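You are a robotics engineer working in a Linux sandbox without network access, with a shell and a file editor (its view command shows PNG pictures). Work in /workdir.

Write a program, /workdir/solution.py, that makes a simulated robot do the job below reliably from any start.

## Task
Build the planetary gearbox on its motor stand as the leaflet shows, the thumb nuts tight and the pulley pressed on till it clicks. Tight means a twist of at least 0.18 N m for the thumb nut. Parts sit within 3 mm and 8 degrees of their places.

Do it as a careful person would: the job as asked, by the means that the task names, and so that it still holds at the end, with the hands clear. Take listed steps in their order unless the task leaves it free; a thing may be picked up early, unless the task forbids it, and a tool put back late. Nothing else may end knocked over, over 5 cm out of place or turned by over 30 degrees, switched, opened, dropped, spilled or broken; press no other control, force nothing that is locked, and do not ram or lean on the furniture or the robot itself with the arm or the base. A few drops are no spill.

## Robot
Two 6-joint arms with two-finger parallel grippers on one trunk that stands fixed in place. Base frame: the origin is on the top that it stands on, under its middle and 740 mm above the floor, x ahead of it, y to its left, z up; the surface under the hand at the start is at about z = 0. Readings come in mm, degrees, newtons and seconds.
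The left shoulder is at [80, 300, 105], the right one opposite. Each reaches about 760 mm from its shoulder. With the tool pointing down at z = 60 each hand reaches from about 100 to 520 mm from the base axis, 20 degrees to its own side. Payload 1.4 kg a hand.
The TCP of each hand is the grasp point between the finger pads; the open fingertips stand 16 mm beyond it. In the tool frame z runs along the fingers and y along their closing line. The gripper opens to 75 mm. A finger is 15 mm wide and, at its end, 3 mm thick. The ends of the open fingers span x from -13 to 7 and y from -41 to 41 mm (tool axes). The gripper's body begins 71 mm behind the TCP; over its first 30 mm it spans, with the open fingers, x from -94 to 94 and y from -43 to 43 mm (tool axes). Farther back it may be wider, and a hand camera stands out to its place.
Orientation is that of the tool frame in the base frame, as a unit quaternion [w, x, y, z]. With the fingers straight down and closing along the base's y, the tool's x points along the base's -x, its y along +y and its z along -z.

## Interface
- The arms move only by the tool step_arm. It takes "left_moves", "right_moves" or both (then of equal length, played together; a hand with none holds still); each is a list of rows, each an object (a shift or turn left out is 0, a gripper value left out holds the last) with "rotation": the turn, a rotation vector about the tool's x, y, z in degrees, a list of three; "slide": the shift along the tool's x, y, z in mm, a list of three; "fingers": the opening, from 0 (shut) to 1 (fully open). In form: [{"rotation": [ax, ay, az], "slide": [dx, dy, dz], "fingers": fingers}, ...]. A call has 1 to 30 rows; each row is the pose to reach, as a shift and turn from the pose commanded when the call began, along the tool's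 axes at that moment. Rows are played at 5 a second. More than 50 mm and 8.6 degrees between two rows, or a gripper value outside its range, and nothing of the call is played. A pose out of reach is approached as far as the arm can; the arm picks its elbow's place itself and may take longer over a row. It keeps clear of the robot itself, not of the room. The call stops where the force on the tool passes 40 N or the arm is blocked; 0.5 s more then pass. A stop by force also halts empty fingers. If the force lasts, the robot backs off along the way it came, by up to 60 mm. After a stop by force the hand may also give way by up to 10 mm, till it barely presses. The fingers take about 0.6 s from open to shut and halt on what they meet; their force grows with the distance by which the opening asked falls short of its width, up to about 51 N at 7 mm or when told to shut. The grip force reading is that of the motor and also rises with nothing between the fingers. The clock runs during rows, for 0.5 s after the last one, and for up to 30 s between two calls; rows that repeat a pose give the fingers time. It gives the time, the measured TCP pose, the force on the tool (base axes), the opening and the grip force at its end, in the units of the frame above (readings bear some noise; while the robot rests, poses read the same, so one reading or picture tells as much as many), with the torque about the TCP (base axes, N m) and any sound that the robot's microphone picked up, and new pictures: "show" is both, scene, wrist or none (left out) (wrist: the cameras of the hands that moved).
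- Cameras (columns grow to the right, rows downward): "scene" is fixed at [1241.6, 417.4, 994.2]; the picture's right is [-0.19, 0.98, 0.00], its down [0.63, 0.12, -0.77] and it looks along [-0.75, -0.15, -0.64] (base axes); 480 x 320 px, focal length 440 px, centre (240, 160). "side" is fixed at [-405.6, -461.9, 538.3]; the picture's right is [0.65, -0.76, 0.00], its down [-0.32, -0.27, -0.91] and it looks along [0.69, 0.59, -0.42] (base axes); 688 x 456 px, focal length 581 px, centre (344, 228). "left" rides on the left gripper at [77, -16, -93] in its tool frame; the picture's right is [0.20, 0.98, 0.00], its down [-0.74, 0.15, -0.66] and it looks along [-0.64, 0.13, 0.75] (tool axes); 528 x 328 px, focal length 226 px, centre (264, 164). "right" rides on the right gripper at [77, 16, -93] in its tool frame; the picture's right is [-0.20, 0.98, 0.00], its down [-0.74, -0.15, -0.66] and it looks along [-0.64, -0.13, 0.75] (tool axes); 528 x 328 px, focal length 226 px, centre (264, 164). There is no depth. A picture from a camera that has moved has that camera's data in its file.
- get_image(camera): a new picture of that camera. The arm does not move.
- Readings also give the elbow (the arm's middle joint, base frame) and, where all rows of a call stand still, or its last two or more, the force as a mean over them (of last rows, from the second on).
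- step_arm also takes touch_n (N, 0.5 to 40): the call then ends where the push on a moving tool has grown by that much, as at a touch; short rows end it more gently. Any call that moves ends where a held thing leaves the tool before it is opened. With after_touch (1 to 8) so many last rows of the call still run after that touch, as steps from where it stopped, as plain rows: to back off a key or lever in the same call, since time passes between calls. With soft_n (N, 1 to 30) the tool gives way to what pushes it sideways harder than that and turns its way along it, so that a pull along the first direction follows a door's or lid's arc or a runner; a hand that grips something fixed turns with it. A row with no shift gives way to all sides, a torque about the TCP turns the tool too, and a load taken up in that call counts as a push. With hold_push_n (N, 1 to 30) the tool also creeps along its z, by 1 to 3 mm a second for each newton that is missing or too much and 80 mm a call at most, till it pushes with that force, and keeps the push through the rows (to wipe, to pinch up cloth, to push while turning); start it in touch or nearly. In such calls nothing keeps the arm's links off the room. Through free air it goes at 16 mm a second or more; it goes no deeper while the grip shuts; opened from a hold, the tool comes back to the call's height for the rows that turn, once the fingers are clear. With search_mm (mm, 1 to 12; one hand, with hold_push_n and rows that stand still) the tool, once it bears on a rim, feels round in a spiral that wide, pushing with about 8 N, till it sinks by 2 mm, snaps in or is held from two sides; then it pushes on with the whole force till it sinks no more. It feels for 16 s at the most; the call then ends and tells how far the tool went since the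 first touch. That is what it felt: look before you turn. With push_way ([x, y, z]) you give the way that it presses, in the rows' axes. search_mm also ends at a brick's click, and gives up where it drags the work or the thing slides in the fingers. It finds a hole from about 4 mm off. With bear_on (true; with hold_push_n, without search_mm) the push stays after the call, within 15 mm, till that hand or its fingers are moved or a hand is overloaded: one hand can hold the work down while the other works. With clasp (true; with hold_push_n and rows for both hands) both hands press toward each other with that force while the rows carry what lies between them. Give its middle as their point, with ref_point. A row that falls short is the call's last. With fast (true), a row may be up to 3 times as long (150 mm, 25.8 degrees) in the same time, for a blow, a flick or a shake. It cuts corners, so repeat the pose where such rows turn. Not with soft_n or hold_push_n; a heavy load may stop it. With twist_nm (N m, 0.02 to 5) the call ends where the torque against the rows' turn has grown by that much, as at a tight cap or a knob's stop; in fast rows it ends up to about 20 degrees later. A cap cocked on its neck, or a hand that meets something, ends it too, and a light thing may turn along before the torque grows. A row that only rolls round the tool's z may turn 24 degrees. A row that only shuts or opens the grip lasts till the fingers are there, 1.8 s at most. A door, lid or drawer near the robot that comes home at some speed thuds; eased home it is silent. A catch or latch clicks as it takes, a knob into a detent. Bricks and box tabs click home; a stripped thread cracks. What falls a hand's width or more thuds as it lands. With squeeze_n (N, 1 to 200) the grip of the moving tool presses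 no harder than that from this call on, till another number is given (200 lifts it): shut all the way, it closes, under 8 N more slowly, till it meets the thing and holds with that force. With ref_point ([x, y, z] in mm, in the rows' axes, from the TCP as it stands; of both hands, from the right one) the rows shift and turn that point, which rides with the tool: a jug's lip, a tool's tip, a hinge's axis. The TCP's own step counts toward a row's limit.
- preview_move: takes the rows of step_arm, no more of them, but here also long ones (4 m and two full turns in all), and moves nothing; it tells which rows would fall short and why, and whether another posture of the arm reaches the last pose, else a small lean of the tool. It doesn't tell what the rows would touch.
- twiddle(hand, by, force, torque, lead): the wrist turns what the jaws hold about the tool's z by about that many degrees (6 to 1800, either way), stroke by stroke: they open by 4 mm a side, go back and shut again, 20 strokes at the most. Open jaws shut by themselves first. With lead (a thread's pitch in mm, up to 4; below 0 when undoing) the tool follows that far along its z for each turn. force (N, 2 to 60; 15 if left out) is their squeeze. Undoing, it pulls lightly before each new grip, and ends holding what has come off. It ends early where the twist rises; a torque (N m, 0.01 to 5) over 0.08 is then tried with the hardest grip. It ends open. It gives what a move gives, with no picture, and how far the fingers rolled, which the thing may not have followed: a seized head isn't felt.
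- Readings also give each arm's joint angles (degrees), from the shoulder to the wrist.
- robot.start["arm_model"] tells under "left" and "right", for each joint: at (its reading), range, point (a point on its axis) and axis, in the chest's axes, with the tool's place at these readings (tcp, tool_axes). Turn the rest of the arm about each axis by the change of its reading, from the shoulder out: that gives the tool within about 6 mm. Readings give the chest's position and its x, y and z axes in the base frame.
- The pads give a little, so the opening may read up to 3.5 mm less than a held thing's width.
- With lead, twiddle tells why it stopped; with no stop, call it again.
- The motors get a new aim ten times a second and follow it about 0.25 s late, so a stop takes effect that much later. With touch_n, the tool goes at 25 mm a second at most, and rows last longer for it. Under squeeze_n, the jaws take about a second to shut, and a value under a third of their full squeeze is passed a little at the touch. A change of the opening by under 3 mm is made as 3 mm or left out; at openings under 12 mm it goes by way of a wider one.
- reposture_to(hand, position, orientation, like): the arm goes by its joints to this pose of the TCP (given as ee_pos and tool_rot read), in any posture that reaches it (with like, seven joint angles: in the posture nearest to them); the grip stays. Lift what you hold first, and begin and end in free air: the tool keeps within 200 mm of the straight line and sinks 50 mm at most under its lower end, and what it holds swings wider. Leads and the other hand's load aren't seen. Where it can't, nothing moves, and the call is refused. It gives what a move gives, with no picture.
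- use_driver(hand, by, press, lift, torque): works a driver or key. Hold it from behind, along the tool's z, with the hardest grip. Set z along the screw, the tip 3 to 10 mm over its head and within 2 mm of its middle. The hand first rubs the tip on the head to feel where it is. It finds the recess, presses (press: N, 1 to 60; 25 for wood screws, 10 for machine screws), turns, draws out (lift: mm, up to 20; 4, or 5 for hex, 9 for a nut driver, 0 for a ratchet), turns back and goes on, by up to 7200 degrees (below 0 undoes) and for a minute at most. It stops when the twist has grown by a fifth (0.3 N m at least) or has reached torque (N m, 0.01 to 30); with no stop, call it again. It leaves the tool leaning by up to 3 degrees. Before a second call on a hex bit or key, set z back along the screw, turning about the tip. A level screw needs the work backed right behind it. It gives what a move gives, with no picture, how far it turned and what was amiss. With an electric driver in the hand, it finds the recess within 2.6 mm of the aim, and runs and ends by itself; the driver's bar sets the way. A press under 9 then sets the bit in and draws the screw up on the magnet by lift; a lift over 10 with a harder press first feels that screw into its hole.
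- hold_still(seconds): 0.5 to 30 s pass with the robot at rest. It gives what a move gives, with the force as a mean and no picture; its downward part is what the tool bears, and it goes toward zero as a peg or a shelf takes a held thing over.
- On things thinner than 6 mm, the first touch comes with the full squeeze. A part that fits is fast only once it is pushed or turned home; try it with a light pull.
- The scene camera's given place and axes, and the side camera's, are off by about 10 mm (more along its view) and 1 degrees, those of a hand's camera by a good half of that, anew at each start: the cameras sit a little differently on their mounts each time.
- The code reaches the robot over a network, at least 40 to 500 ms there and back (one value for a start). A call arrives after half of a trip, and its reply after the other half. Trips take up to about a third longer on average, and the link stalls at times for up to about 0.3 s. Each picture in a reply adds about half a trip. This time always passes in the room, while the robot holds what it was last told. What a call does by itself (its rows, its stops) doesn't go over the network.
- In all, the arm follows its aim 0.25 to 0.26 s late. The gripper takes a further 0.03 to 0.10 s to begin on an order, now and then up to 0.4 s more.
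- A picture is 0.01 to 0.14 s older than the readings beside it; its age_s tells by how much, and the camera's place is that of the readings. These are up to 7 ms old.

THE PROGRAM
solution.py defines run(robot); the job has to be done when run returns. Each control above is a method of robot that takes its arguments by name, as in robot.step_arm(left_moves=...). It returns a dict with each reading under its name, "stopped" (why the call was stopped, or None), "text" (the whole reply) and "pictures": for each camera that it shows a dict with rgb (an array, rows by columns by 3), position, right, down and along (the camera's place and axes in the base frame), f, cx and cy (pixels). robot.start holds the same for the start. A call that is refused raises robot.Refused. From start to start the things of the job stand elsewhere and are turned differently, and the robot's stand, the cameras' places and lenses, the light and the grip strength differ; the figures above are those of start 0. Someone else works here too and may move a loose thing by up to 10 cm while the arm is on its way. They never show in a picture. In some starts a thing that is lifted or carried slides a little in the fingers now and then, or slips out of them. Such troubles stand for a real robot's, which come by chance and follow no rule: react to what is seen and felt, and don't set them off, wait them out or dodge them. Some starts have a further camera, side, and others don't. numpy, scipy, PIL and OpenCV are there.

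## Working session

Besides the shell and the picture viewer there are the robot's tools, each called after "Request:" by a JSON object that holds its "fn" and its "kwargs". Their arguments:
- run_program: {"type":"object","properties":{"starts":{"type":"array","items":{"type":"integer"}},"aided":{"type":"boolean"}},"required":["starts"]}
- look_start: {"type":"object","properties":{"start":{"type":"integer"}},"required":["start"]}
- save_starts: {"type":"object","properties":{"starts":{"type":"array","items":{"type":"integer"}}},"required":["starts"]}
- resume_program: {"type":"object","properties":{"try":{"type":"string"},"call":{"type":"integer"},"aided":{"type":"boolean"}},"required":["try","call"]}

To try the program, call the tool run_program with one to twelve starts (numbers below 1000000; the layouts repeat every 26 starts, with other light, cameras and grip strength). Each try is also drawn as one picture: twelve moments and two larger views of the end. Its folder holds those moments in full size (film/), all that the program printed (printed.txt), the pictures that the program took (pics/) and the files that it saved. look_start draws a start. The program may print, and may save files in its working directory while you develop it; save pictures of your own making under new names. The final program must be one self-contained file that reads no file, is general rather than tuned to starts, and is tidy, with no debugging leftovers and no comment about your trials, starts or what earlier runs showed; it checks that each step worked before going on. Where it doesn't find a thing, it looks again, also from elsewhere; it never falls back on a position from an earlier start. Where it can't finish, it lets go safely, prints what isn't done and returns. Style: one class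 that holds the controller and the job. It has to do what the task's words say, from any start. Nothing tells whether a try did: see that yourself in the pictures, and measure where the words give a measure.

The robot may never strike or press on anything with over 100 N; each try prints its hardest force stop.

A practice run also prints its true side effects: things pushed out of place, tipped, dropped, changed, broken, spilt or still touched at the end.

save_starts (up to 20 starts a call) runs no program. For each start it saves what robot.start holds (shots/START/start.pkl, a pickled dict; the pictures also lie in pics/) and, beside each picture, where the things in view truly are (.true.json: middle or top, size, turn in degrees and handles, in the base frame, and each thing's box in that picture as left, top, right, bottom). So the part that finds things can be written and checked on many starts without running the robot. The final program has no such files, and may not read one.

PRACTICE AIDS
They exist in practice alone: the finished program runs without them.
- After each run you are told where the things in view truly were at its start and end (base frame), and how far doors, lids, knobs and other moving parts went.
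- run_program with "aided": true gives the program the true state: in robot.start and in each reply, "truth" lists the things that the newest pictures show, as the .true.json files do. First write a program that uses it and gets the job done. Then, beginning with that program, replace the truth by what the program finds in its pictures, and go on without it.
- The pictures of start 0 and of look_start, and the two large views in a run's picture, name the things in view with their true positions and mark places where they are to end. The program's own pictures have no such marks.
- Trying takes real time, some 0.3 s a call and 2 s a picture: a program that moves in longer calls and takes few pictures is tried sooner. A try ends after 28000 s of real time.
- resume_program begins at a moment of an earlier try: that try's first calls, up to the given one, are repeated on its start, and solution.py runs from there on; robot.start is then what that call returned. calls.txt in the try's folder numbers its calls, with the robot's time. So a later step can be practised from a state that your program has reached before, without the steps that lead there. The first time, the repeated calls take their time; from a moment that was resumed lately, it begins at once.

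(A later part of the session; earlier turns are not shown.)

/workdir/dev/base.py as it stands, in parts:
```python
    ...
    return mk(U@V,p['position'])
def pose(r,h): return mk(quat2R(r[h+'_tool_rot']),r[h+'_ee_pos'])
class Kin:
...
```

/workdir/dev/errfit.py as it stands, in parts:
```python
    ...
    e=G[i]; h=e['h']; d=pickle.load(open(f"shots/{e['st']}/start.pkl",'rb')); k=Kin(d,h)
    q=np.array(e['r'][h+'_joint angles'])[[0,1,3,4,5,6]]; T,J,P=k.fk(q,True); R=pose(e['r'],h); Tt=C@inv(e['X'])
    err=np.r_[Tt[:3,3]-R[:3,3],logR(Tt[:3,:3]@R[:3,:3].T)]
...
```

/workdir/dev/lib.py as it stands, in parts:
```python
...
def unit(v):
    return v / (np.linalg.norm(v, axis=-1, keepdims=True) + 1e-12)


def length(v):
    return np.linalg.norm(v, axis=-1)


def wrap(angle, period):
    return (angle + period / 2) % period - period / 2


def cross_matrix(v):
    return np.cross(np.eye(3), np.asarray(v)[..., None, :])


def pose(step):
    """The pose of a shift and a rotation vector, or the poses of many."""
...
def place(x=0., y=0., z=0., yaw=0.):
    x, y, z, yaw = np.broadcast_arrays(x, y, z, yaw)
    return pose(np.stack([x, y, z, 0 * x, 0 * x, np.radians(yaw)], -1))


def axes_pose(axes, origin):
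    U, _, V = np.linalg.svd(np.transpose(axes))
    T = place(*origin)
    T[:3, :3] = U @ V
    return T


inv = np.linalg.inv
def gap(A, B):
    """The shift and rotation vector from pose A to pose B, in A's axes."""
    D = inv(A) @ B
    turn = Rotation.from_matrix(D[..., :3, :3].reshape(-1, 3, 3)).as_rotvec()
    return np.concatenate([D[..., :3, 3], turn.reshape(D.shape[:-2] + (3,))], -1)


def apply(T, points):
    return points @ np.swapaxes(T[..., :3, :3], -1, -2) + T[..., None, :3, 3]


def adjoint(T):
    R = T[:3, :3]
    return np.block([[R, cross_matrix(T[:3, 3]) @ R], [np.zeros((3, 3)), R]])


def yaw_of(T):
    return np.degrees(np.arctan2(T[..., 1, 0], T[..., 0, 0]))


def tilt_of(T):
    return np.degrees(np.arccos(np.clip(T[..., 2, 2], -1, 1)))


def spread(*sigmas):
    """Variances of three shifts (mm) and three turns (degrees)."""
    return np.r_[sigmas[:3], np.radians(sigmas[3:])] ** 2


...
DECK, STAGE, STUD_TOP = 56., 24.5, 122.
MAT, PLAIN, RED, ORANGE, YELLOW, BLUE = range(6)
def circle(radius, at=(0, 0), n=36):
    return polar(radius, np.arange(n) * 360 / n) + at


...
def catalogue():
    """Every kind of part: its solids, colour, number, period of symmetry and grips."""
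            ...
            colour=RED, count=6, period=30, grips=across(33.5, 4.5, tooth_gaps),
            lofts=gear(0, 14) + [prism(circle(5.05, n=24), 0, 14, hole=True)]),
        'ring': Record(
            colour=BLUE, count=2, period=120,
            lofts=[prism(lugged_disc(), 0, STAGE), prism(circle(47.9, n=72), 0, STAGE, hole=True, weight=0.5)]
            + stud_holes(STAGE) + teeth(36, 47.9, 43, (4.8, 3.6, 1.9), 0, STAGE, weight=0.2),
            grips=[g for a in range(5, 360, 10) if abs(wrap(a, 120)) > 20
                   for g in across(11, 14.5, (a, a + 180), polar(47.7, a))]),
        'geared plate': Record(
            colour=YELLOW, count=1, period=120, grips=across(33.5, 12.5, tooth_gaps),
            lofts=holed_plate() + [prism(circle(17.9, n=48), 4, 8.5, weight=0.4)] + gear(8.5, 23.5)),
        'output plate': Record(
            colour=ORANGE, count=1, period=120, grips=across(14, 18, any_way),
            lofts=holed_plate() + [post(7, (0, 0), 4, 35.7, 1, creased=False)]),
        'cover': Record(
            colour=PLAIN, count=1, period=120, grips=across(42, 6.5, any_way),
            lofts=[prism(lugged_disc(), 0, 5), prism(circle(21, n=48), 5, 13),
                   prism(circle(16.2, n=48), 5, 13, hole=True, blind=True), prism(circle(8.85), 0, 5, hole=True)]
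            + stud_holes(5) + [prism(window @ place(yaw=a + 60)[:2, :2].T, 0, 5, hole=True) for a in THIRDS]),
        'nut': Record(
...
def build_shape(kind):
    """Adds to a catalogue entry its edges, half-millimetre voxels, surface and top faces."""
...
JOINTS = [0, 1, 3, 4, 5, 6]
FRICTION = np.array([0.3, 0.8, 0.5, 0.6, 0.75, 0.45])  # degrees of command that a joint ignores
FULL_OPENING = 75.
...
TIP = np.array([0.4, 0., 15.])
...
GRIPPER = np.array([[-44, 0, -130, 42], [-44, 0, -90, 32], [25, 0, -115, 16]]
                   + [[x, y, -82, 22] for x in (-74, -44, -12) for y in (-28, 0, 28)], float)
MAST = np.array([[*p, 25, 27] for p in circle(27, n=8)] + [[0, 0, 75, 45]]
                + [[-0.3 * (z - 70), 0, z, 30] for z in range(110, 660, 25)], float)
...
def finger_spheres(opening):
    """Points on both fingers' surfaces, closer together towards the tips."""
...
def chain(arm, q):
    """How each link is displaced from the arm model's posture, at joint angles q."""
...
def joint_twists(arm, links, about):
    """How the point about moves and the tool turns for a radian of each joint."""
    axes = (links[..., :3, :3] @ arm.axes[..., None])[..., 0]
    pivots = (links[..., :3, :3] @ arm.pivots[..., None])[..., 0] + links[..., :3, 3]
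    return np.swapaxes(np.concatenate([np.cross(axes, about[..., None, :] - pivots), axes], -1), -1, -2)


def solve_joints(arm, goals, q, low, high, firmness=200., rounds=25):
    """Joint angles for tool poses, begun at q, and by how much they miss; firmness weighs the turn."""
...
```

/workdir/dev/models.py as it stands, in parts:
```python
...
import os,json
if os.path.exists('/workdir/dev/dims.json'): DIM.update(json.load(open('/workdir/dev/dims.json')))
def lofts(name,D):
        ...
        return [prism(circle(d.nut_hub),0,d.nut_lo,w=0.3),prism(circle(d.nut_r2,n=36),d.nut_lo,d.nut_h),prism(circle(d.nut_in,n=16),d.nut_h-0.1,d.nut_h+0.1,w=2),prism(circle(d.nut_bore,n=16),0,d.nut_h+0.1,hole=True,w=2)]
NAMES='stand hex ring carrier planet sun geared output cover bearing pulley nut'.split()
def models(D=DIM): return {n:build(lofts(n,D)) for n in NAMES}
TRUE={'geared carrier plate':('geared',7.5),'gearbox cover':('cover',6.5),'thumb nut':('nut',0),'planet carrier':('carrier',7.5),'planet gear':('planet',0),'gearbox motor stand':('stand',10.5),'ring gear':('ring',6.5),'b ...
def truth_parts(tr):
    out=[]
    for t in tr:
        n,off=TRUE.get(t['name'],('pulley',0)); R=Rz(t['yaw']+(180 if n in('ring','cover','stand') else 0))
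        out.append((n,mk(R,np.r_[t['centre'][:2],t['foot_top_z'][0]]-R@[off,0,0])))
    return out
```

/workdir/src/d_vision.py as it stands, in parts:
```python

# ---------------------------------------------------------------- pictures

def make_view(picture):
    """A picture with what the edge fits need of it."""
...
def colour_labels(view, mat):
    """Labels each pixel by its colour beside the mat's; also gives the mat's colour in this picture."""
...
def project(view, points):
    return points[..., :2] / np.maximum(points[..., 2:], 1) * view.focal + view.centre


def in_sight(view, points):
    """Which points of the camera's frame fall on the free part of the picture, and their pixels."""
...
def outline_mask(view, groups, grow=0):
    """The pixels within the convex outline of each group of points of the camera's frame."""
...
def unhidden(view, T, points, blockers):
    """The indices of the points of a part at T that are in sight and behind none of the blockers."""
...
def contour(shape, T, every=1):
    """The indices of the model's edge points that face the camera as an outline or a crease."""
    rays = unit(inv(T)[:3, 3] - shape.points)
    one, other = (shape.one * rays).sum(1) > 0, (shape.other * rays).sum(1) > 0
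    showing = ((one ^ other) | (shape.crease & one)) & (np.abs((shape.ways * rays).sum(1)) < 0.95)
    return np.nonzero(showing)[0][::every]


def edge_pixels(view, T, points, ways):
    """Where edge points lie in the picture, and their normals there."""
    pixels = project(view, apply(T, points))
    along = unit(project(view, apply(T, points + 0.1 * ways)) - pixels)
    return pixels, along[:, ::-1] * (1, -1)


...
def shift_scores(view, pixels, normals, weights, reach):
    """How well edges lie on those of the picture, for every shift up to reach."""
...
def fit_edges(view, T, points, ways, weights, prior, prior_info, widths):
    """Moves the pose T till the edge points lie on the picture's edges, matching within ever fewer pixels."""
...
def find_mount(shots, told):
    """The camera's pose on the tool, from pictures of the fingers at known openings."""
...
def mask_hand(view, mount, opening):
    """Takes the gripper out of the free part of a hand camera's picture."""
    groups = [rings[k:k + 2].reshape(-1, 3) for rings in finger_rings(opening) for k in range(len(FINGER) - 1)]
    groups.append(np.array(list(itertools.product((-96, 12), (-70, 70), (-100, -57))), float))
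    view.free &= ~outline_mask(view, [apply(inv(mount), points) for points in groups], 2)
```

View /workdir/view/a.png

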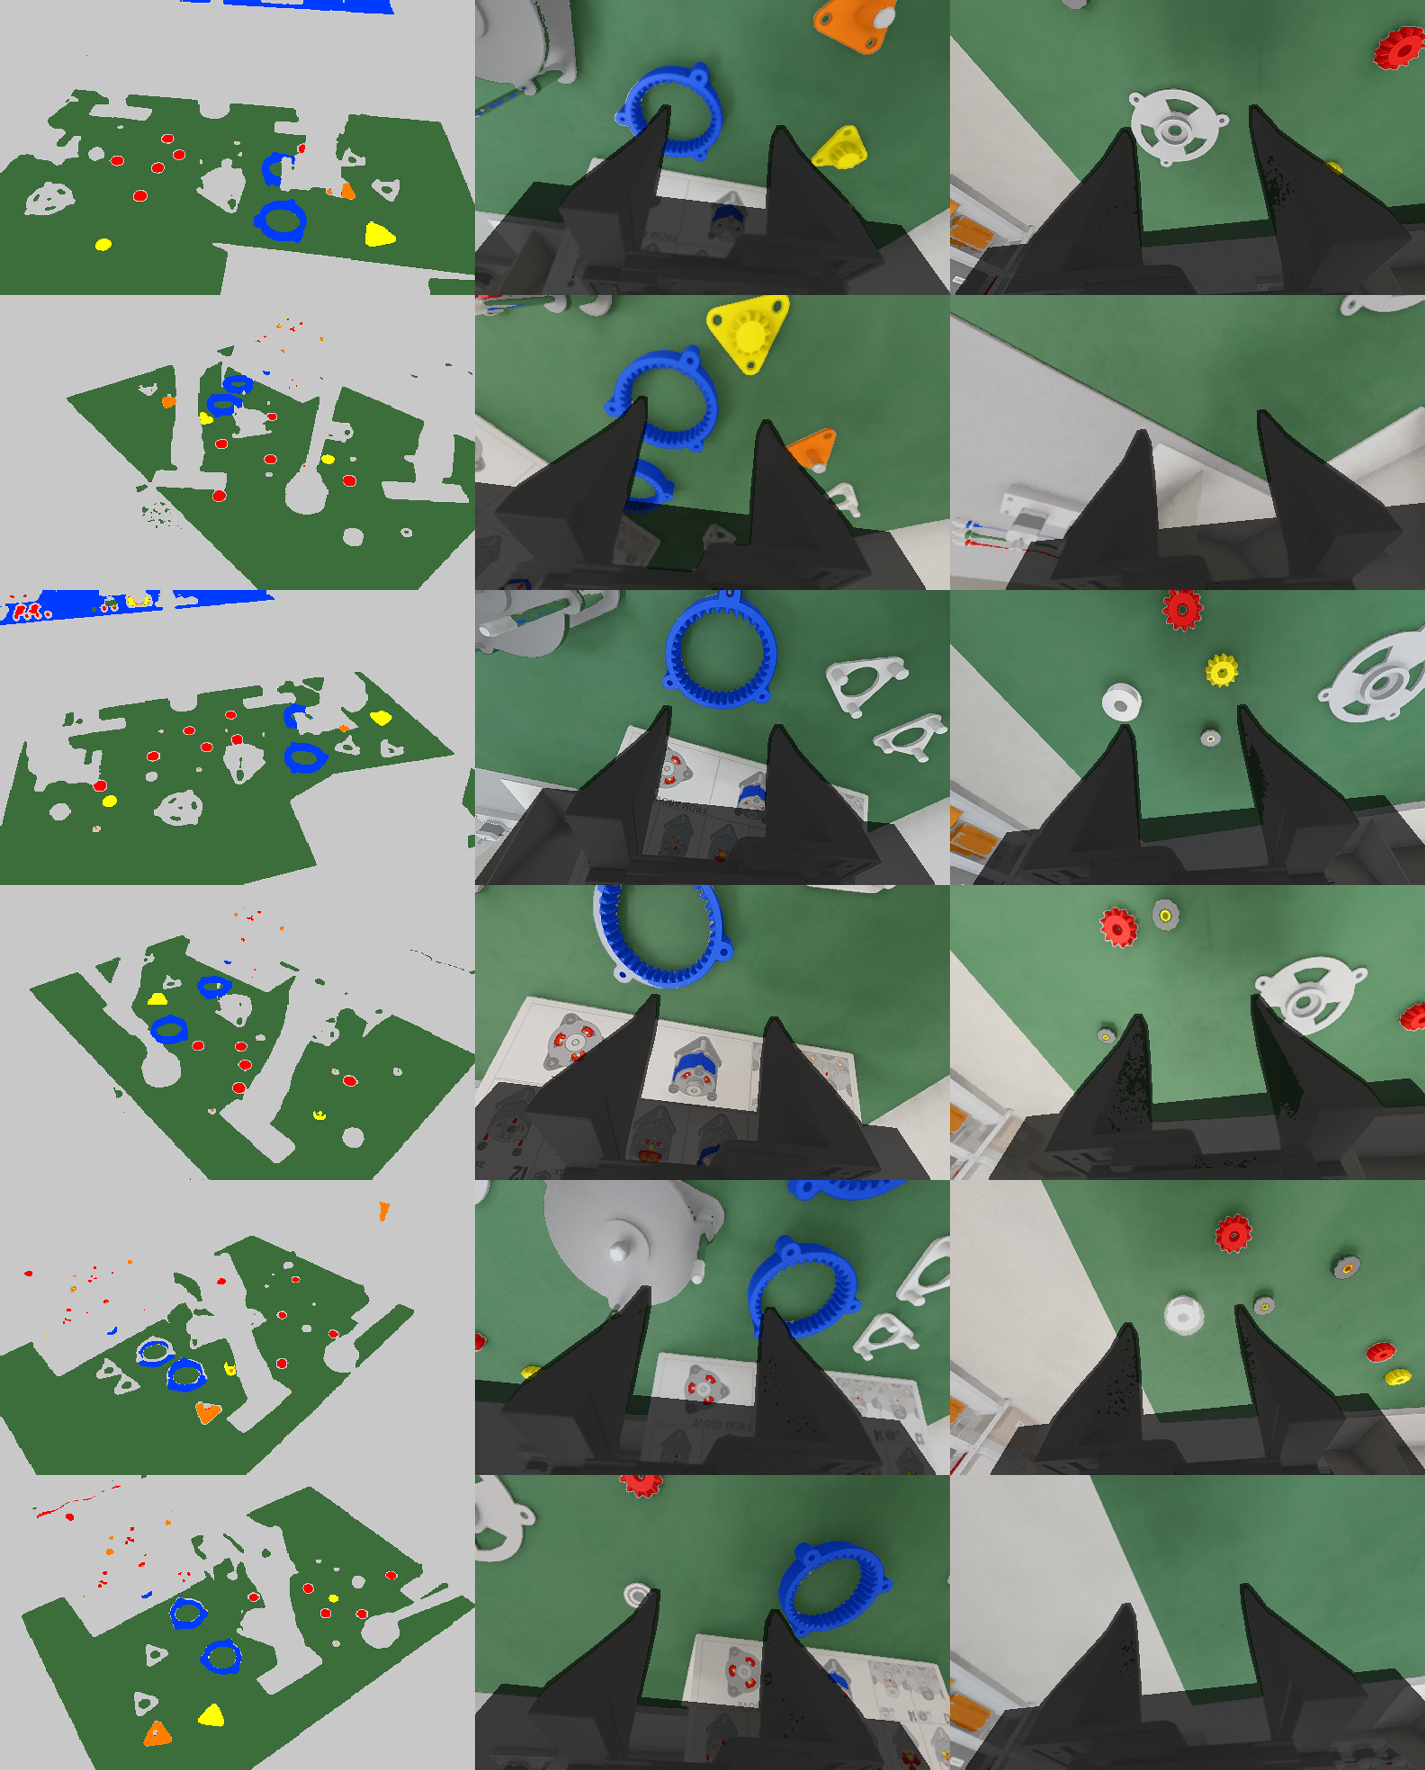

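```bash
cd /workdir/src; sed -i 's/(-96, 12), (-70, 70), (-100, -57)/(-96, 12), (-70, 70), (-100, -64)/' d_vision.py
cat > e_filter.py <<'E'

# ---------------------------------------------------------------- the job

SLOTS = 44
CELL = 10.
GRID = np.stack(np.meshgrid(np.arange(-700, 1000, CELL), np.arange(-1100, 1100, CELL), [0.], indexing='ij'), -1)[:, :, 0]
TILTS = (-15, 0, 10, 20, 30, 38, 45)


def cell_of(points):
    cells = np.round((points[..., :2] - GRID[0, 0, :2]) / CELL).astype(int)
    return tuple(np.moveaxis(np.clip(cells, 0, np.array(GRID.shape[:2]) - 1), -1, 0))


class Job:
    """The controller and the job. A step that fails and may be tried anew raises RuntimeError."""

    def __init__(self, robot):
        self.robot = robot
        self.shapes = {kind: build_shape(entry) for kind, entry in catalogue().items()}
        self.covariance = np.zeros((6 * SLOTS, 6 * SLOTS))
        self.nodes, self.parts, self.stand = [], [], None
        self.mat = np.zeros(GRID.shape[:2], bool)
        self.sharpness, self.searched = np.zeros((2,) + self.mat.shape)
        self.off_mat = np.zeros(self.mat.shape)
        self.random = np.random.default_rng(0)
        self.arms = [self.make_arm(side, robot.start) for side in ('left', 'right')]
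        self.note(robot.start)

    def make_arm(self, side, start):
        model, chest = start['arm_model'][side], np.array(start['chest position'])
        pivots, axes = np.array(model['point'])[JOINTS] + chest, unit(np.array(model['axis'])[JOINTS])
        low, high = np.array(model['range'])[JOINTS].T
        low[2] = 10
        foot = place(*pivots[0, :2])
        told = inv(self.read_pose(start, side)) @ make_view(start['pictures'][side]).told
        at = np.array(model['at'])[JOINTS]
        return self.add_node(
            np.eye(4), None, (0.5, 0.5, 0.5, 0.2, 0.2, 0.2), side=side, at=at, q=at, pivots=pivots, axes=axes,
            cross=cross_matrix(axes), low=low, high=high, foot=foot, told=told, mount=told, load=None,
            home=axes_pose(model['tool_axes'], model['tcp'] + chest), command=self.read_pose(start, side),
            mat_colour=np.array([-0.27, -0.16]),
            base=self.add_node(foot, None, (8, 8, 6, 0.3, 0.3, 0.3)),
            wrist=self.add_node(np.eye(4), None, (1.2, 1, 2, 0.4, 0.4, 0.4)),
            zeros=self.add_node(None, None, (1, 0.7, 0.7, 2.5, 2.5, 3.5), angles=np.zeros(6)))

    # -- the filter: every node is a pose relative to its parent, or an arm's joint zeros

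    def add_node(self, T, parent, sigmas, **more):
        slot = min(set(range(SLOTS)) - {node.slot for node in self.nodes})
        node = Record(slot=slot, span=slice(6 * slot, 6 * slot + 6), T=T, parent=parent, **more)
        self.nodes.append(node)
        self.reset(node, spread(*sigmas) if T is not None else np.radians(sigmas) ** 2)
        return node

    def reset(self, node, variances):
        self.covariance[node.span] = self.covariance[:, node.span] = 0
        self.covariance[node.span, node.span] = np.diag(variances)

    def loosen(self, node, *sigmas):
        self.covariance[node.span, node.span] += np.diag(spread(*sigmas))

    def links(self, arm, q):
        return arm.base.T @ inv(arm.foot) @ chain(arm, q + arm.zeros.angles)

    def tool(self, arm, q):
        """Where the tool truly is at the joint readings q."""
        return self.links(arm, q)[..., 5, :, :] @ arm.home @ arm.wrist.T @ arm.T

    def joints(self, arm, goals, q, margin=0.5, **options):
        """The joint readings at which the tool is truly at the goals, and by how much it misses."""
        zeros = arm.zeros.angles
        goals = arm.foot @ inv(arm.base.T) @ goals @ inv(arm.wrist.T @ arm.T)
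        q, miss = solve_joints(arm, goals, q + zeros, arm.low + zeros + margin, arm.high + zeros - margin, **options)
        return q - zeros, miss

    def where(self, node):
        if node is None:
            return np.eye(4)
        return self.tool(node, node.q) if node in self.arms else self.where(node.parent) @ node.T

    def twists(self, node):
        """How each of the filter's states moves a node, in the base frame."""
        J = np.zeros((6, 6 * SLOTS)) if node is None or node in self.arms else self.twists(node.parent)
        if node is not None:
            J[:, node.span] = adjoint(self.where(node))
        if node in self.arms:
            J[:, node.wrist.span] = J[:, node.span]
            J[:, node.base.span] = adjoint(node.base.T)
            J[:, node.zeros.span] = joint_twists(node, self.links(node, node.q), np.zeros(3))
        return J

    def relation(self, frame, node):
        """A node's pose in a frame (or for an arm, in its camera's), and how the states move it there."""
        origin, W = self.where(frame) @ getattr(frame, 'mount', np.eye(4)), self.where(node)
        return inv(origin) @ W, adjoint(inv(W)) @ (self.twists(node) - self.twists(frame))

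    def absorb(self, frame, node, measured, info, force=0.):
        """Updates all states by one measurement of a node's pose in a frame."""
        total = np.zeros(6 * SLOTS)
        for _ in range(4):
            T, J = self.relation(frame, node)
            PJ = self.covariance @ J.T
            gain = PJ @ inv(np.eye(6) + info @ J @ PJ)
            steps = (gain @ (force + info @ (gap(T, measured) + J @ total)) - total).reshape(-1, 6)
            total += steps.ravel()
            poses = pose(steps)
            for other in self.nodes:
                if other.T is None:
                    other.angles = other.angles + np.degrees(steps[other.slot])
                else:
                    other.T = other.T @ poses[other.slot]
            if np.abs(steps).max() < 2:
                break
        self.covariance -= gain @ info @ PJ.T
        self.covariance = (self.covariance + self.covariance.T) / 2

    def anchor(self, node, parent, turn=0.):
        """Hands a node to another parent, or turns it about its axis, keeping what is known of it."""
        W = self.where(node) @ place(yaw=turn)
        F = np.eye(6 * SLOTS)
        F[node.span] = adjoint(inv(W)) @ (self.twists(node) - self.twists(parent))
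        self.covariance = F @ self.covariance @ F.T
        node.T, node.parent = inv(self.where(parent)) @ W, parent

    def assume(self, frame, node, T, *sigmas):
        self.absorb(frame, node, T, np.diag(1 / spread(*sigmas)))

    def add_part(self, kind, T, parent=None, sigmas=(150, 150, 0.05, 0.05, 0.05, 10)):
        part = self.add_node(T, parent, sigmas, kind=kind, shape=self.shapes[kind],
                             turn_known=False, sharpest=0., misses=0)
        self.parts.append(part)
        return part

    def forget(self, part):
        self.reset(part, np.zeros(6))
        self.parts.remove(part)
        self.nodes.remove(part)

    def loose(self, kind=None):
        return [part for part in self.parts if part.parent is None and kind in (None, part.kind)]

E
cat > f_see.py <<'E'
    # -- seeing

    def picture(self, arm):
        view = make_view(self.robot.get_image(camera=arm.side)['pictures'][arm.side])
        self.set_reading(arm, view.told @ inv(arm.told), arm.q)
        return view

    def look(self, arm, view=None):
        """Measures all parts that the hand's camera shows and finds new ones; gives those measured."""
        view = view or self.picture(arm)
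        view.arm, view.fits = arm, {}
        mask_hand(view, arm.mount, arm.width)
        spheres = self.fixed_spheres(arm)
        centres = apply(inv(self.where(arm) @ arm.mount), spheres[:, :3])
        mask = np.zeros(view.free.shape, np.uint8)
        for centre, radius in zip(centres, spheres[:, 3]):
            if centre[2] > 2 * radius:
                pixel, size = project(view, centre), view.focal * radius * length(centre) ** 0.5 / centre[2] ** 1.5
                cv2.circle(mask, tuple(int(c) for c in pixel), int(size), 1, -1)
        view.free &= mask == 0
        view.labels, arm.mat_colour = colour_labels(view, arm.mat_colour)
        camera = self.where(arm) @ arm.mount
        order = sorted(self.parts, key=lambda p: (p is not arm.load,
                                                  length(gap(camera, self.where(p))[:3]) / p.shape.radius))
        seen = [part for part in order if self.track(view, part)]
        seen += self.discover(view, seen)
        self.chart(view)
        return seen

    def blockers(self, view, part, T):
        """The parts that may hide some of this one, with their poses in the camera's frame."""
        def cone(shape, pose_):
            middle = apply(pose_, np.array([[0, 0, shape.height / 2]]))[0]
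            return unit(middle), np.hypot(shape.radius, shape.height / 2) / length(middle)

        back = inv(self.where(view.arm) @ view.arm.mount)
        way, size = cone(part.shape, T)
        others = [(other.shape, back @ self.where(other)) for other in self.parts if other is not part]
        return [(shape, B) for shape, B in others if length(cone(shape, B)[0] - way) < size + cone(shape, B)[1]
                and length(B[:3, 3]) < length(T[:3, 3]) + shape.radius + part.shape.radius + 60]

    def match(self, view, part):
        """Fits a part's model near where it is expected; None where too little of it is in sight."""
        shape = part.shape
        T, J = self.relation(view.arm, part)
        scale = view.focal / length(T[:3, 3])
        if scale < 0.22 or in_sight(view, apply(T, shape.skin))[0].mean() < 0.2:
            return None
        blockers = self.blockers(view, part, T)
        doubt = J @ self.covariance @ J.T + np.diag(spread(0.15, 0.15, 0.15, 0.15, 0.15, 0.15))
        turns = [0.]
        if shape.period and not part.turn_known:
            turns = np.arange(0, shape.period, max(7.5, 5 / scale))
            doubt[5] = doubt[:, 5] = 0
            doubt[5, 5] = np.radians(6) ** 2
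        every = max(1, round(1 / scale))
        G = np.c_[np.eye(2), -T[:2, 3] / T[2, 3]] @ T[:3, :3] * view.focal / T[2, 3]
        scatter = G @ doubt[:3, :3] @ G.T + np.eye(2)
        reach = int(np.clip(3.5 * np.linalg.eigvalsh(scatter)[1] ** 0.5, 4, 45))
        shifts = np.stack(np.meshgrid(*[np.arange(-reach, reach + 1)] * 2), -1)
        unlikely = 0.008 * (shifts @ inv(scatter) * shifts).sum(-1)

        def edges(A):
            i = contour(shape, A, every)
            i = i[unhidden(view, A, shape.points[i], [(shape, A)] + blockers)]
            return shape.points[i], shape.ways[i], shape.weights[i] * min(1, 0.6 * scale * every)

        trials = []
        for turn in turns:
            points, ways, weights = edges(T @ place(yaw=turn))
            if len(points) >= 20:
                pixels, normals = edge_pixels(view, T @ place(yaw=turn), points, ways)
                scores = shift_scores(view, pixels, normals, weights, reach) - unlikely
                trials.append((scores.max(), turn, shifts.reshape(-1, 2)[scores.argmax()]))
        fits = []
        for _, turn, shift in sorted(trials, key=lambda trial: -trial[0])[:3]:
            R, back = place(yaw=turn), adjoint(place(yaw=-turn))
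            fit = Record(T=T @ pose(doubt[:, :3] @ G.T @ inv(scatter) @ shift) @ R)
            for widths in (2.5 * min(1, scale + 0.3), 1.5), (1.1, 0.8):
                model = edges(fit.T)
                if len(model[0]) < 20:
                    break
                fit = fit_edges(view, fit.T, *model, T @ R, inv(back @ doubt @ back.T), widths)
            else:
                skin = shape.skin[unhidden(view, fit.T, shape.skin, blockers)]
                labels = view.labels[in_sight(view, apply(fit.T, skin))[1]]
                fit.exposed = len(skin) / len(shape.skin)
                fit.coloured = np.isin(labels, (PLAIN, shape.colour)).sum() / max(len(skin), 1)
                fit.turn, fit.scale, fit.points = turn, scale, model[0]
                fit.good = fit.score > 0.4 and fit.coloured > 0.55 and fit.surprise < 45
                fits.append(fit)
        best = max(fits, key=lambda f: f.score - 0.002 * f.surprise, default=None)
        return best if best and best.exposed > 0.15 else None

    def accept(self, view, part, fit):
        """Takes a fit into the filter, allowing for the errors that all its edges share."""
        shape, ray = part.shape, unit(inv(fit.T)[:3, 3])
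        blur = (0.15 + 0.12 / fit.scale) / fit.scale
        shared = np.diag([blur] * 3 + [blur / shape.radius] * 3) ** 2
        shared[:3, :3] += np.outer(ray, ray) * (0.8 * blur * length(fit.T[:3, 3]) / shape.radius) ** 2
        if shape.period and not part.turn_known:
            self.anchor(part, part.parent, fit.turn)
            self.loosen(part, 0, 0, 0, 0, 0, 10)
            needed = 1.0 if shape.radius < 20 else 0.5
            part.turn_known = fit.scale > needed and fit.exposed > 0.6
        soften = inv(np.eye(6) + fit.info @ shared)
        self.absorb(view.arm, part, fit.T, soften @ fit.info, soften @ fit.force)
        part.sharpest, part.misses = max(part.sharpest, fit.scale * fit.exposed), 0
        part.scale = fit.scale

    def track(self, view, part):
        """Measures a known part; a loose one that is plainly not where it was is forgotten."""
        if part.parent in self.arms and part.parent is not view.arm:
            return False
        fit = view.fits[part.slot] = self.match(view, part)
        if fit and fit.good:
            self.accept(view, part, fit)
            return True
        if fit and fit.exposed > 0.6 and fit.scale > 0.5 * min(part.sharpest, 1):
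            part.misses += 1
            if part.parent is None and part is not self.stand and (fit.scale > 0.8 or part.misses > 1):
                self.forget(part)
        return False

    def blobs(self, view, seen):
        """The patches on the mat that no measured part explains, nearest first."""
        back = inv(self.where(view.arm) @ view.arm.mount)
        known = outline_mask(view, [apply(back @ self.where(part), part.shape.hull) for part in seen], 2)
        usable, found = view.free & ~known, []
        for mask in [view.labels != MAT] + [view.labels == colour for colour in (RED, ORANGE, YELLOW, BLUE)]:
            mask = np.uint8(mask & usable)
            for outline in cv2.findContours(mask, cv2.RETR_CCOMP, cv2.CHAIN_APPROX_SIMPLE)[0]:
                hull = cv2.convexHull(outline)
                area = cv2.contourArea(hull)
                if not 20 < area < 60000 or cv2.contourArea(outline, True) > 0:
                    continue
                inside = cv2.fillConvexPoly(np.zeros_like(mask), hull, 1)
                around = (cv2.dilate(inside, np.ones((9, 9), np.uint8)) > cv2.dilate(inside, np.ones((5, 5), np.uint8)))
                if (around & usable & (view.labels == MAT)).sum() < 0.5 * around.sum():
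                    continue
                shares = np.bincount(view.labels[(inside & mask) > 0], minlength=6) * (0, 0.6, 1, 1, 1, 1)
                moments = cv2.moments(hull)
                middle = np.array([moments['m10'], moments['m01']]) / area
                found.append(Record(colour=shares.argmax(), middle=middle, hull=hull[:, 0], inside=inside > 0))
        return sorted(found, key=lambda blob: blob.middle[1])

    def discover(self, view, seen):
        """Tries every kind of fitting colour and size on each unexplained patch."""
        new = []
        for blob in self.blobs(view, seen):
            camera = self.where(view.arm) @ view.arm.mount
            rays = unit(np.c_[np.vstack([blob.middle, blob.hull]) - view.centre, [view.focal] * (len(blob.hull) + 1)])
            rays = rays @ camera[:3, :3].T
            if rays[0, 2] > -0.15 or len(self.nodes) >= SLOTS:
                continue
            angle = np.ptp(rays @ unit(np.cross(rays[0], (0, 0, 1))))
            trials = []
            for kind, shape in self.shapes.items():
                distance = (min(shape.height / 2, 30) - camera[2, 3]) / rays[0, 2]
                size = angle * distance / shape.radius / 2
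                spot = place(*(camera[:3, 3] + rays[0] * distance)[:2])
                taken = any(length(gap(self.where(p), spot)[:2]) < p.shape.radius for p in seen + new)
                if shape.count and shape.colour == blob.colour and 0.6 < size < 1.35 and not taken:
                    doubt = 2 + 0.02 * distance + 0.15 * shape.radius
                    part = self.trial_part(view, kind, spot, doubt)
                    fit = self.match(view, part)
                    self.forget(part)
                    if fit and fit.good and fit.exposed > 0.6:
                        outline = outline_mask(view, [apply(fit.T, shape.hull[shape.hull[:, 2] <= DECK])]) & view.free
                        overlap = (outline & blob.inside).sum() / (outline | blob.inside).sum()
                        if overlap > 0.55:
                            trials.append((fit.score + overlap, kind, spot, fit))
            if trials:
                new += self.admit(view, *max(trials, key=lambda trial: trial[0])[1:], seen + new)
        return new

    def trial_part(self, view, kind, spot, doubt):
        """A part on the mat about where the camera's ray meets it, however unsure the camera's pose is."""
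        part = self.add_part(kind, spot)
        T = self.relation(view.arm, part)[0]
        ray = unit(inv(T)[:3, 3])
        info = np.zeros((6, 6))
        info[:3, :3] = (np.eye(3) - np.outer(ray, ray)) / doubt ** 2
        self.absorb(view.arm, part, T, info)
        return part

    def admit(self, view, kind, spot, fit, seen):
        """Enters a newly found part in place of any unconfirmed one that it overlaps."""
        if kind == 'stand' and self.stand:
            if self.stand in seen or fit.scale < 0.5:
                return []
            part = self.stand
            fit.turn = wrap(yaw_of(spot) + fit.turn - yaw_of(part.T), 120)
            fit = self.refind_stand(view, spot, fit.turn)
            if not fit:
                return []
        else:
            part = self.add_part(kind, spot)
        self.accept(view, part, fit)
        for other in self.loose():
            if other is not part and other not in seen and other is not self.stand and \
                    length(gap(other.T, part.T)[:2]) < max(other.shape.radius, part.shape.radius) + 8:
                if other.sharpest > 1.5 * fit.scale and not other.misses and kind != 'stand':
                    self.forget(part)
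                    return []
                self.forget(other)
        if kind == 'stand':
            self.stand = part
        return [part]

    def refind_stand(self, view, spot, turn):
        """Fits the stand, with all that is on it, at a spot that it has been moved to."""
        before, covariance = self.stand.T, self.covariance.copy()
        self.stand.T = place(*spot[:2, 3], yaw=yaw_of(before) + turn)
        self.reset(self.stand, spread(15, 15, 0.05, 0.05, 0.05, 8))
        fit = self.match(view, self.stand)
        if fit and fit.good:
            return fit
        self.stand.T, self.covariance = before, covariance
        return None

    def chart(self, view):
        """Notes where the picture shows the mat; the hands keep over it, away from walls and the leaflet."""
        back = inv(self.where(view.arm) @ view.arm.mount)
        cells = apply(back, GRID.reshape(-1, 3)).reshape(GRID.shape)
        shown, pixels = in_sight(view, cells)
        hulls = [apply(back @ self.where(part), part.shape.hull) for part in self.parts]
        shown &= ~outline_mask(view, [h for h in hulls if h[:, 2].min() > 10], 2)[pixels]
        scale = view.focal / length(cells) * shown
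        better = (scale > 0.2) & (scale > 0.8 * self.sharpness)
        self.mat[better] = (view.labels[pixels] == MAT)[better]
        self.sharpness, self.searched = np.maximum(self.sharpness, scale), np.maximum(self.searched, scale)
        clear = self.mat | (length(GRID) < 90)
        for spot, radius in [(arm.foot, 130) for arm in self.arms] + [(p.T, p.shape.radius + 15) for p in self.loose()]:
            clear |= length(GRID - spot[:3, 3]) < radius
        clear = cv2.morphologyEx(np.uint8(clear), cv2.MORPH_CLOSE, cv2.getStructuringElement(cv2.MORPH_ELLIPSE, (13, 13)))
        outside, inside = (cv2.distanceTransform(mask, cv2.DIST_L2, 5) for mask in (1 - clear, clear))
        self.off_mat = CELL * (outside - inside)

E
cat > g_move.py <<'E'
    # -- the arms' commands

    @staticmethod
    def read_pose(reply, side):
        w, x, y, z = reply[side + '_tool_rot']
        return pose(np.r_[reply[side + '_ee_pos'], Rotation.from_quat([x, y, z, w]).as_rotvec()])

    def set_reading(self, arm, read, near):
        """Takes a new reading; the farther the arm has moved, the less its last small error tells."""
        before = self.tool(arm, arm.q)
        arm.read, arm.q = read, solve_joints(arm, read, near, arm.low - 12, arm.high + 5, rounds=4)[0]
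        moved = gap(before, self.tool(arm, arm.q))
        kept = np.exp(-(length(moved[:3]) + 0.3) / 120 - length(moved[3:]) / 0.6)
        self.covariance[arm.span] *= kept
        self.covariance[:, arm.span] *= kept
        self.loosen(arm, *np.sqrt(1 - kept ** 2) * np.array([0.6, 0.6, 0.5, 0.22, 0.22, 0.22]))
        arm.T = pose(kept * gap(np.eye(4), arm.T))

    def note(self, reply):
        self.reply = reply
        for arm in self.arms:
            self.set_reading(arm, self.read_pose(reply, arm.side), np.array(reply[arm.side + '_joint angles'])[JOINTS])
            arm.width = reply[arm.side + '_width']

    def aimed(self, arm):
        """The joint angles that the arm was last told."""
        return solve_joints(arm, arm.command, arm.q, arm.low - 12, arm.high + 5, rounds=8)[0]

    def play(self, arm, path, opening=None, **options):
        """Plays joint angles, one to a row; tells whether they all ran."""
        poses = chain(arm, np.clip(path, arm.low + 0.4, arm.high - 0.4))[:, 5] @ arm.home
        openings = np.broadcast_to(np.nan if opening is None else opening, len(poses))
        for first in range(0, len(poses), 30):
            rows = [dict(slide=step[:3].tolist(), rotation=np.degrees(step[3:]).tolist())
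                    for step in gap(arm.command, poses[first:first + 30])]
            for row, width in zip(rows, openings[first:]):
                if not np.isnan(width):
                    row['fingers'] = float(np.clip(width / FULL_OPENING, 0, 1))
            self.note(self.robot.step_arm(**{arm.side + '_moves': rows}, **options))
            arm.command = poses[first:first + 30][-1]
            if self.reply['stopped'] or any('out of reach' in key for key in self.reply):
                arm.command = arm.read
                return False
        return True

    def fingers(self, arm, opening, **options):
        self.play(arm, self.aimed(arm)[None], opening, **options)

    def jiggle(self, arm, q):
        """Joint swings as large as the joints' friction, so directed that the fingertips stay put."""
        J = joint_twists(arm, self.links(arm, q), apply(self.tool(arm, q), TIP[None])[0])
        swings = np.array(list(itertools.product((1, -1), repeat=6))) * FRICTION
        return swings[length(swings @ J.T * (1, 1, 0.5, 50, 50, 30)).argmin()]

    def glide(self, arm, goal, speed=3., calm=12, shake=2.2, free=True, opening=None):
        """Goes straight to a tool pose, at speed mm a row, jiggling the joints so that friction doesn't hold them.

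        The jiggle fades over calm rows. In free air, what is left of the error is the command's own.
        """
        start = self.aimed(arm)
        T = self.tool(arm, start)
        step = gap(T, goal)
        count = int(np.clip(np.ceil(max(length(step[:3]), 120 * length(step[3:])) / speed), 1, 30 - calm))
        path, miss = self.joints(arm, T @ pose(np.linspace(0, 1, count + 1)[1:, None] * step), start)
        if miss.max() > 2 or length(step[:3]) > 12 * count or length(step[3:]) > 0.03 * count:
            raise RuntimeError('a short straight move is out of reach')
        path = np.vstack([path, np.repeat(path[-1:], calm, 0)])
        swing = np.r_[0.5, np.ones(count - 1), np.linspace(1, 0, calm)] * (-1) ** np.arange(len(path))
        if not self.play(arm, path + shake * swing[:, None] * self.jiggle(arm, start), opening):
            raise RuntimeError('the arm was stopped: %s' % self.reply['stopped'])
        if free and calm >= 8:
            left = gap(arm.command, arm.read)
            arm.command = arm.command @ pose(left * (0.4 if length(left[:3]) < 1.5 else 0.9))

    def raise_by(self, arm, height, **options):
        self.glide(arm, place(z=height) @ self.where(arm), **options)

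    # -- room to move

    def arm_spheres(self, arm, q):
        """Spheres round the upper arm (4), the forearm (4), the wrist (2), the gripper and the camera."""
        links, p = self.links(arm, q), arm.pivots
        parts = [(1, np.linspace(p[1], p[2], 5)[1:]), (2, np.linspace(p[2], p[3], 5)[1:]), (3, p[4:5]), (4, p[5:])]
        hand = np.vstack([GRIPPER, [*arm.mount[:3, 3], 21]])
        centres = [apply(links[..., link, :, :], points) for link, points in parts]
        centres.append(apply(self.tool(arm, q), hand[:, :3]))
        return np.concatenate(centres, -2), np.r_[[42] * 10, hand[:, 3]]

    def fixed_spheres(self, arm):
        """What of the robot stands still while this arm moves."""
        other = self.arms[arm is self.arms[0]]
        centres, radii = self.arm_spheres(other, other.q)
        tips = finger_spheres(other.width)[::6]
        columns = [[*a.foot[:2, 3], z, r] for a in self.arms for z, r in ((20, 42), (50, 42), (100, 52))]
        return np.vstack([MAST, columns, np.c_[centres, radii],
                          np.c_[apply(self.where(other), tips[:, :3]), tips[:, 3] + 5]])

    def room(self, arm, qs, opening, skip=None):
        """For each posture, the arm's clearance (up to 25 mm) and how far it stands out over the mat's edge."""
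        centres, radii = self.arm_spheres(arm, qs)
        hand = finger_spheres(opening)
        if arm.load and arm.load is not skip:
            held = apply(arm.load.T, arm.load.shape.sparse)
            hand = np.vstack([hand, np.c_[held, np.full(len(held), 0.5)]])
        upper = centres[:, :4]
        centres = np.concatenate([centres[:, 5:], apply(self.tool(arm, qs), hand[:, :3])], 1)
        radii = np.r_[radii[5:], hand[:, 3]]
        clear = np.minimum((centres[..., 2] - radii).min(1), 25)
        overhang = np.maximum((self.off_mat[cell_of(centres)] + radii).max(1), 0)
        fixed = self.fixed_spheres(arm)
        some = np.r_[:len(GRIPPER) + 6, len(GRIPPER) + 6:len(radii):5]
        apart = length(centres[:, some, None] - fixed[:, :3]) - fixed[:, 3] - radii[some, None]
        clear = np.minimum(clear, apart.min((1, 2)))
        apart = length(centres[:, some[5:], None] - upper[:, None]) - 32 - radii[some[5:], None]
        clear = np.minimum(clear, apart.min((1, 2)))
        for part in self.parts:
            if part is not skip and part.parent not in self.arms:
                local, shape = apply(inv(self.where(part)), centres), part.shape
                near = length(local - np.clip(local, shape.low, shape.high)) - radii < clear[:, None]
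                row, column = np.nonzero(near)
                distances = shape.tree.query(local[near], distance_upper_bound=70)[0] - radii[column]
                np.minimum.at(clear, row, distances)
        return clear, overhang

    def first_guess(self, arm, goals):
        wrist = apply(goals, np.array([[-44., 0, -200]]))[..., 0, :2] - arm.foot[:2, 3]
        heading = np.degrees(np.arctan2(wrist[..., 1], wrist[..., 0]))
        roll = wrap(np.degrees(np.arctan2(-goals[..., 0, 1], goals[..., 1, 1])) - heading, 360)
        q = np.zeros(heading.shape + (6,)) + (0, 20, 85, 65, 90, 0)
        q[..., 0], q[..., 5] = heading * np.sign(arm.axes[0, 2]), roll * np.sign(arm.axes[5, 2])
        return q

    def rate(self, arm, goals, lifts, opening, skip=None):
        """How awkward it is to go down to each tool pose from the lifts above it, and the joint angles on top."""
        costs, q = np.zeros(len(goals)), self.first_guess(arm, goals)
        for lift in lifts:
            i = np.nonzero(np.isfinite(costs))[0]
            if len(i):
                q[i], miss = self.joints(arm, place(z=lift) @ goals[i], q[i], margin=2.5)
                costs[i[miss > 0.5]] = np.inf
                i = i[miss <= 0.5]
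            if len(i):
                clear, overhang = self.room(arm, q[i], opening, skip)
                to_limit = np.minimum(q[i] - arm.low, arm.high - q[i])
                cost = (np.maximum(1 - to_limit / (10, 10, 25, 8, 25, 20), 0) ** 2).sum(1) * 3
                cost += np.maximum(7 - clear, 0) ** 2 / 4 + (overhang / 25) ** 2 + ((q[i, 4] - 90) / 40) ** 2
                costs[i] = np.where(clear < 1, np.inf, np.maximum(costs[i], cost))
        return costs, q

    def drawn_in(self, arm, heading):
        return np.array([heading, -25., 112., 82., 90., 0.])

    def way_points(self, arm, q):
        """Postures above this one, some drawn in towards the arm's foot."""
        T = self.tool(arm, q)
        inward = unit(arm.foot[:2, 3] - T[:2, 3])
        shifts = np.array([[*inward * back, up] for back, up in
                           ((0, 20), (0, 45), (0, 80), (0, 120), (0, 165), (70, 50), (70, 150), (160, 100), (-50, 60))])
        above = self.joints(arm, place(*shifts.T) @ T, q, margin=3, firmness=25., rounds=12)[0]
        return np.vstack([above, self.drawn_in(arm, q[0]), (q[0], 0, 75, 72, 90, 0)])

    def steps_between(self, arm, a, b, shift, turn):
        """Joint angles from a (left out) to b, at most so many mm and degrees apart."""
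        poses = chain(arm, np.linspace(a, b, 9))[:, 5] @ arm.home
        steps = gap(poses[:-1], poses[1:])
        count = 8 * max(length(steps[:, :3]).max() / shift, np.degrees(length(steps[:, 3:])).max() / turn)
        return np.linspace(a, b, int(np.ceil(max(count, np.abs(a - b).max() / turn / 1.5, 1))) + 1)[1:]

    def route(self, arm, start, goal, opening):
        """The corners of a short way in joint space that keeps clear of everything."""
        points = np.vstack([start, goal, self.way_points(arm, start), self.way_points(arm, goal)])
        tips = apply(self.tool(arm, points), TIP[None])[:, 0]
        costs = length(tips[:, None] - tips) / 3 + length(points[:, None] - points) + 10
        tight = self.room(arm, points[:2], opening)[0]
        checked = np.zeros(costs.shape, bool)
        for _ in range(150):
            before = dijkstra(costs, indices=0, return_predecessors=True)[1]
            if before[1] < 0:
                break
            corners = [1]
            while corners[0]:
                corners.insert(0, before[corners[0]])
            legs = [(a, b) for a, b in zip(corners, corners[1:]) if not checked[a, b]]
            if not legs:
                return points[corners]
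            for a, b in legs:
                qs = self.steps_between(arm, points[a], points[b], 10, 4)
                clear, overhang = self.room(arm, qs, opening)
                from_ends = length(apply(self.tool(arm, qs), TIP[None]) - tips[:2])
                wanted = np.minimum((tight + 0.15 * from_ends).min(1) - 1, 16)
                lack = np.maximum(wanted - clear, 0)
                extra = 15 * lack.max() + 2 * lack.sum() + overhang.max() + 0.05 * overhang.sum()
                blocked = (clear < min(tight.min() - 1, 2)).any()
                costs[a, b] = costs[b, a] = 0 if blocked else costs[a, b] + extra
                checked[a, b] = checked[b, a] = True
        raise RuntimeError('no clear way was found for the %s arm' % arm.side)

    def travel(self, arm, goal, opening=None):
        """Goes to joint angles by a clear way, easing round its corners."""
        if opening is not None and abs(opening - arm.width) > 3:
            corners = self.route(arm, self.aimed(arm), goal, max(opening, arm.width))
        else:
            corners = self.route(arm, self.aimed(arm), goal, arm.width)
        path = []
        for a, b in zip(corners, corners[1:]):
            leg = self.steps_between(arm, a, b, 40, 7.8)
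            path += [(2 * a + leg[0]) / 3, *(leg[:-1] + (leg[0] - a) / 3), (2 * b + np.vstack([a, leg])[-2]) / 3, b]
        if not self.play(arm, np.array(path), opening):
            raise RuntimeError('the arm was stopped: %s' % self.reply['stopped'])

    def go(self, arm, goal, near=None, opening=None, **options):
        """Goes to a tool pose and settles there."""
        step = gap(self.where(arm), goal)
        if length(step[:3]) > 25 or length(step[3:]) > 0.15:
            q, miss = self.joints(arm, goal, self.first_guess(arm, goal) if near is None else near)
            if miss > 2:
                raise RuntimeError('a place is out of reach')
            self.travel(arm, q, opening)
        self.glide(arm, goal, opening=opening, **options)

    def park(self, arm):
        """Draws an arm in, where it is out of the other's way."""
        qs = np.array([self.drawn_in(arm, heading) for heading in np.arange(-90, 91, 15)])
        outward = qs[:, 0] * arm.axes[0, 2] * np.sign(arm.foot[1, 3])
        clear, overhang = self.room(arm, qs, arm.width)
        best = qs[(overhang + 10 * np.maximum(20 - clear, 0) + 0.5 * np.maximum(15 - outward, 0)
                   + 0.1 * np.abs(qs[:, 0] - arm.q[0])).argmin()]
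        if np.abs(best - arm.q).max() > 8:
            self.travel(arm, best)

E
cat > h_find.py <<'E'
    # -- finding the parts

    def wake(self):
        """Lifts both hands, finds how each camera sits on its hand and takes a first look."""
        for arm in self.arms:
            first = make_view(self.robot.start['pictures'][arm.side])
            shots, q, width = [(first, arm.width)], arm.q, arm.width
            lifted = self.joints(arm, place(x=-10, z=50) @ self.where(arm), q, margin=3, firmness=25.)[0]
            for goal, opening in (lifted, 42), (self.drawn_in(arm, q[0]), 14):
                self.play(arm, np.vstack([self.steps_between(arm, self.aimed(arm), goal, 20, 5), [goal] * 4]), opening)
                shots.append((self.picture(arm), arm.width))
            arm.mount = find_mount(shots, arm.told)
            arm.shots = shots
        for arm in self.arms:
            for view, arm.width in arm.shots:
                self.set_reading(arm, view.told @ inv(arm.told), arm.q)
                self.set_reading(arm, view.told @ inv(arm.told), arm.q)
                self.set_reading(arm, view.told @ inv(arm.told), arm.q)
                self.look(arm, view)
            arm.sight = view
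            del arm.shots

    def lookouts(self, arm):
        """Postures from which the camera overlooks the mat, near the arm's foot and farther out."""
        postures = [self.drawn_in(arm, 0)[1:4], (5, 88, 76), (32, 60, 62), (55, 35, 52)]
        return np.array([[heading, *posture, 90, 0] for heading in np.arange(-140, 141, 20) for posture in postures], float)

    def look_elsewhere(self, wanted_scale, near=None):
        """Looks from where most of the mat shows more sharply than so far; False where nothing is left."""
        cells, searched = GRID[::3, ::3].reshape(-1, 3), self.searched[::3, ::3].ravel()
        reach = np.min([length(cells - arm.foot[:3, 3]) for arm in self.arms], 0)
        worth = np.where(self.sharpness > 0.2, self.off_mat < 0, 0.3)[::3, ::3].ravel() * np.clip((800 - reach) / 200, 0, 1)
        if near is not None:
            worth = worth * (1 + 8 * np.exp(-(length(cells - near) / 150) ** 2))
        options = []
        for arm in self.arms:
            qs = self.lookouts(arm)
            qs = qs[[(arm.side, *q) not in self.spent for q in qs]]
            clear, overhang = self.room(arm, np.vstack([qs, arm.q]), 14)
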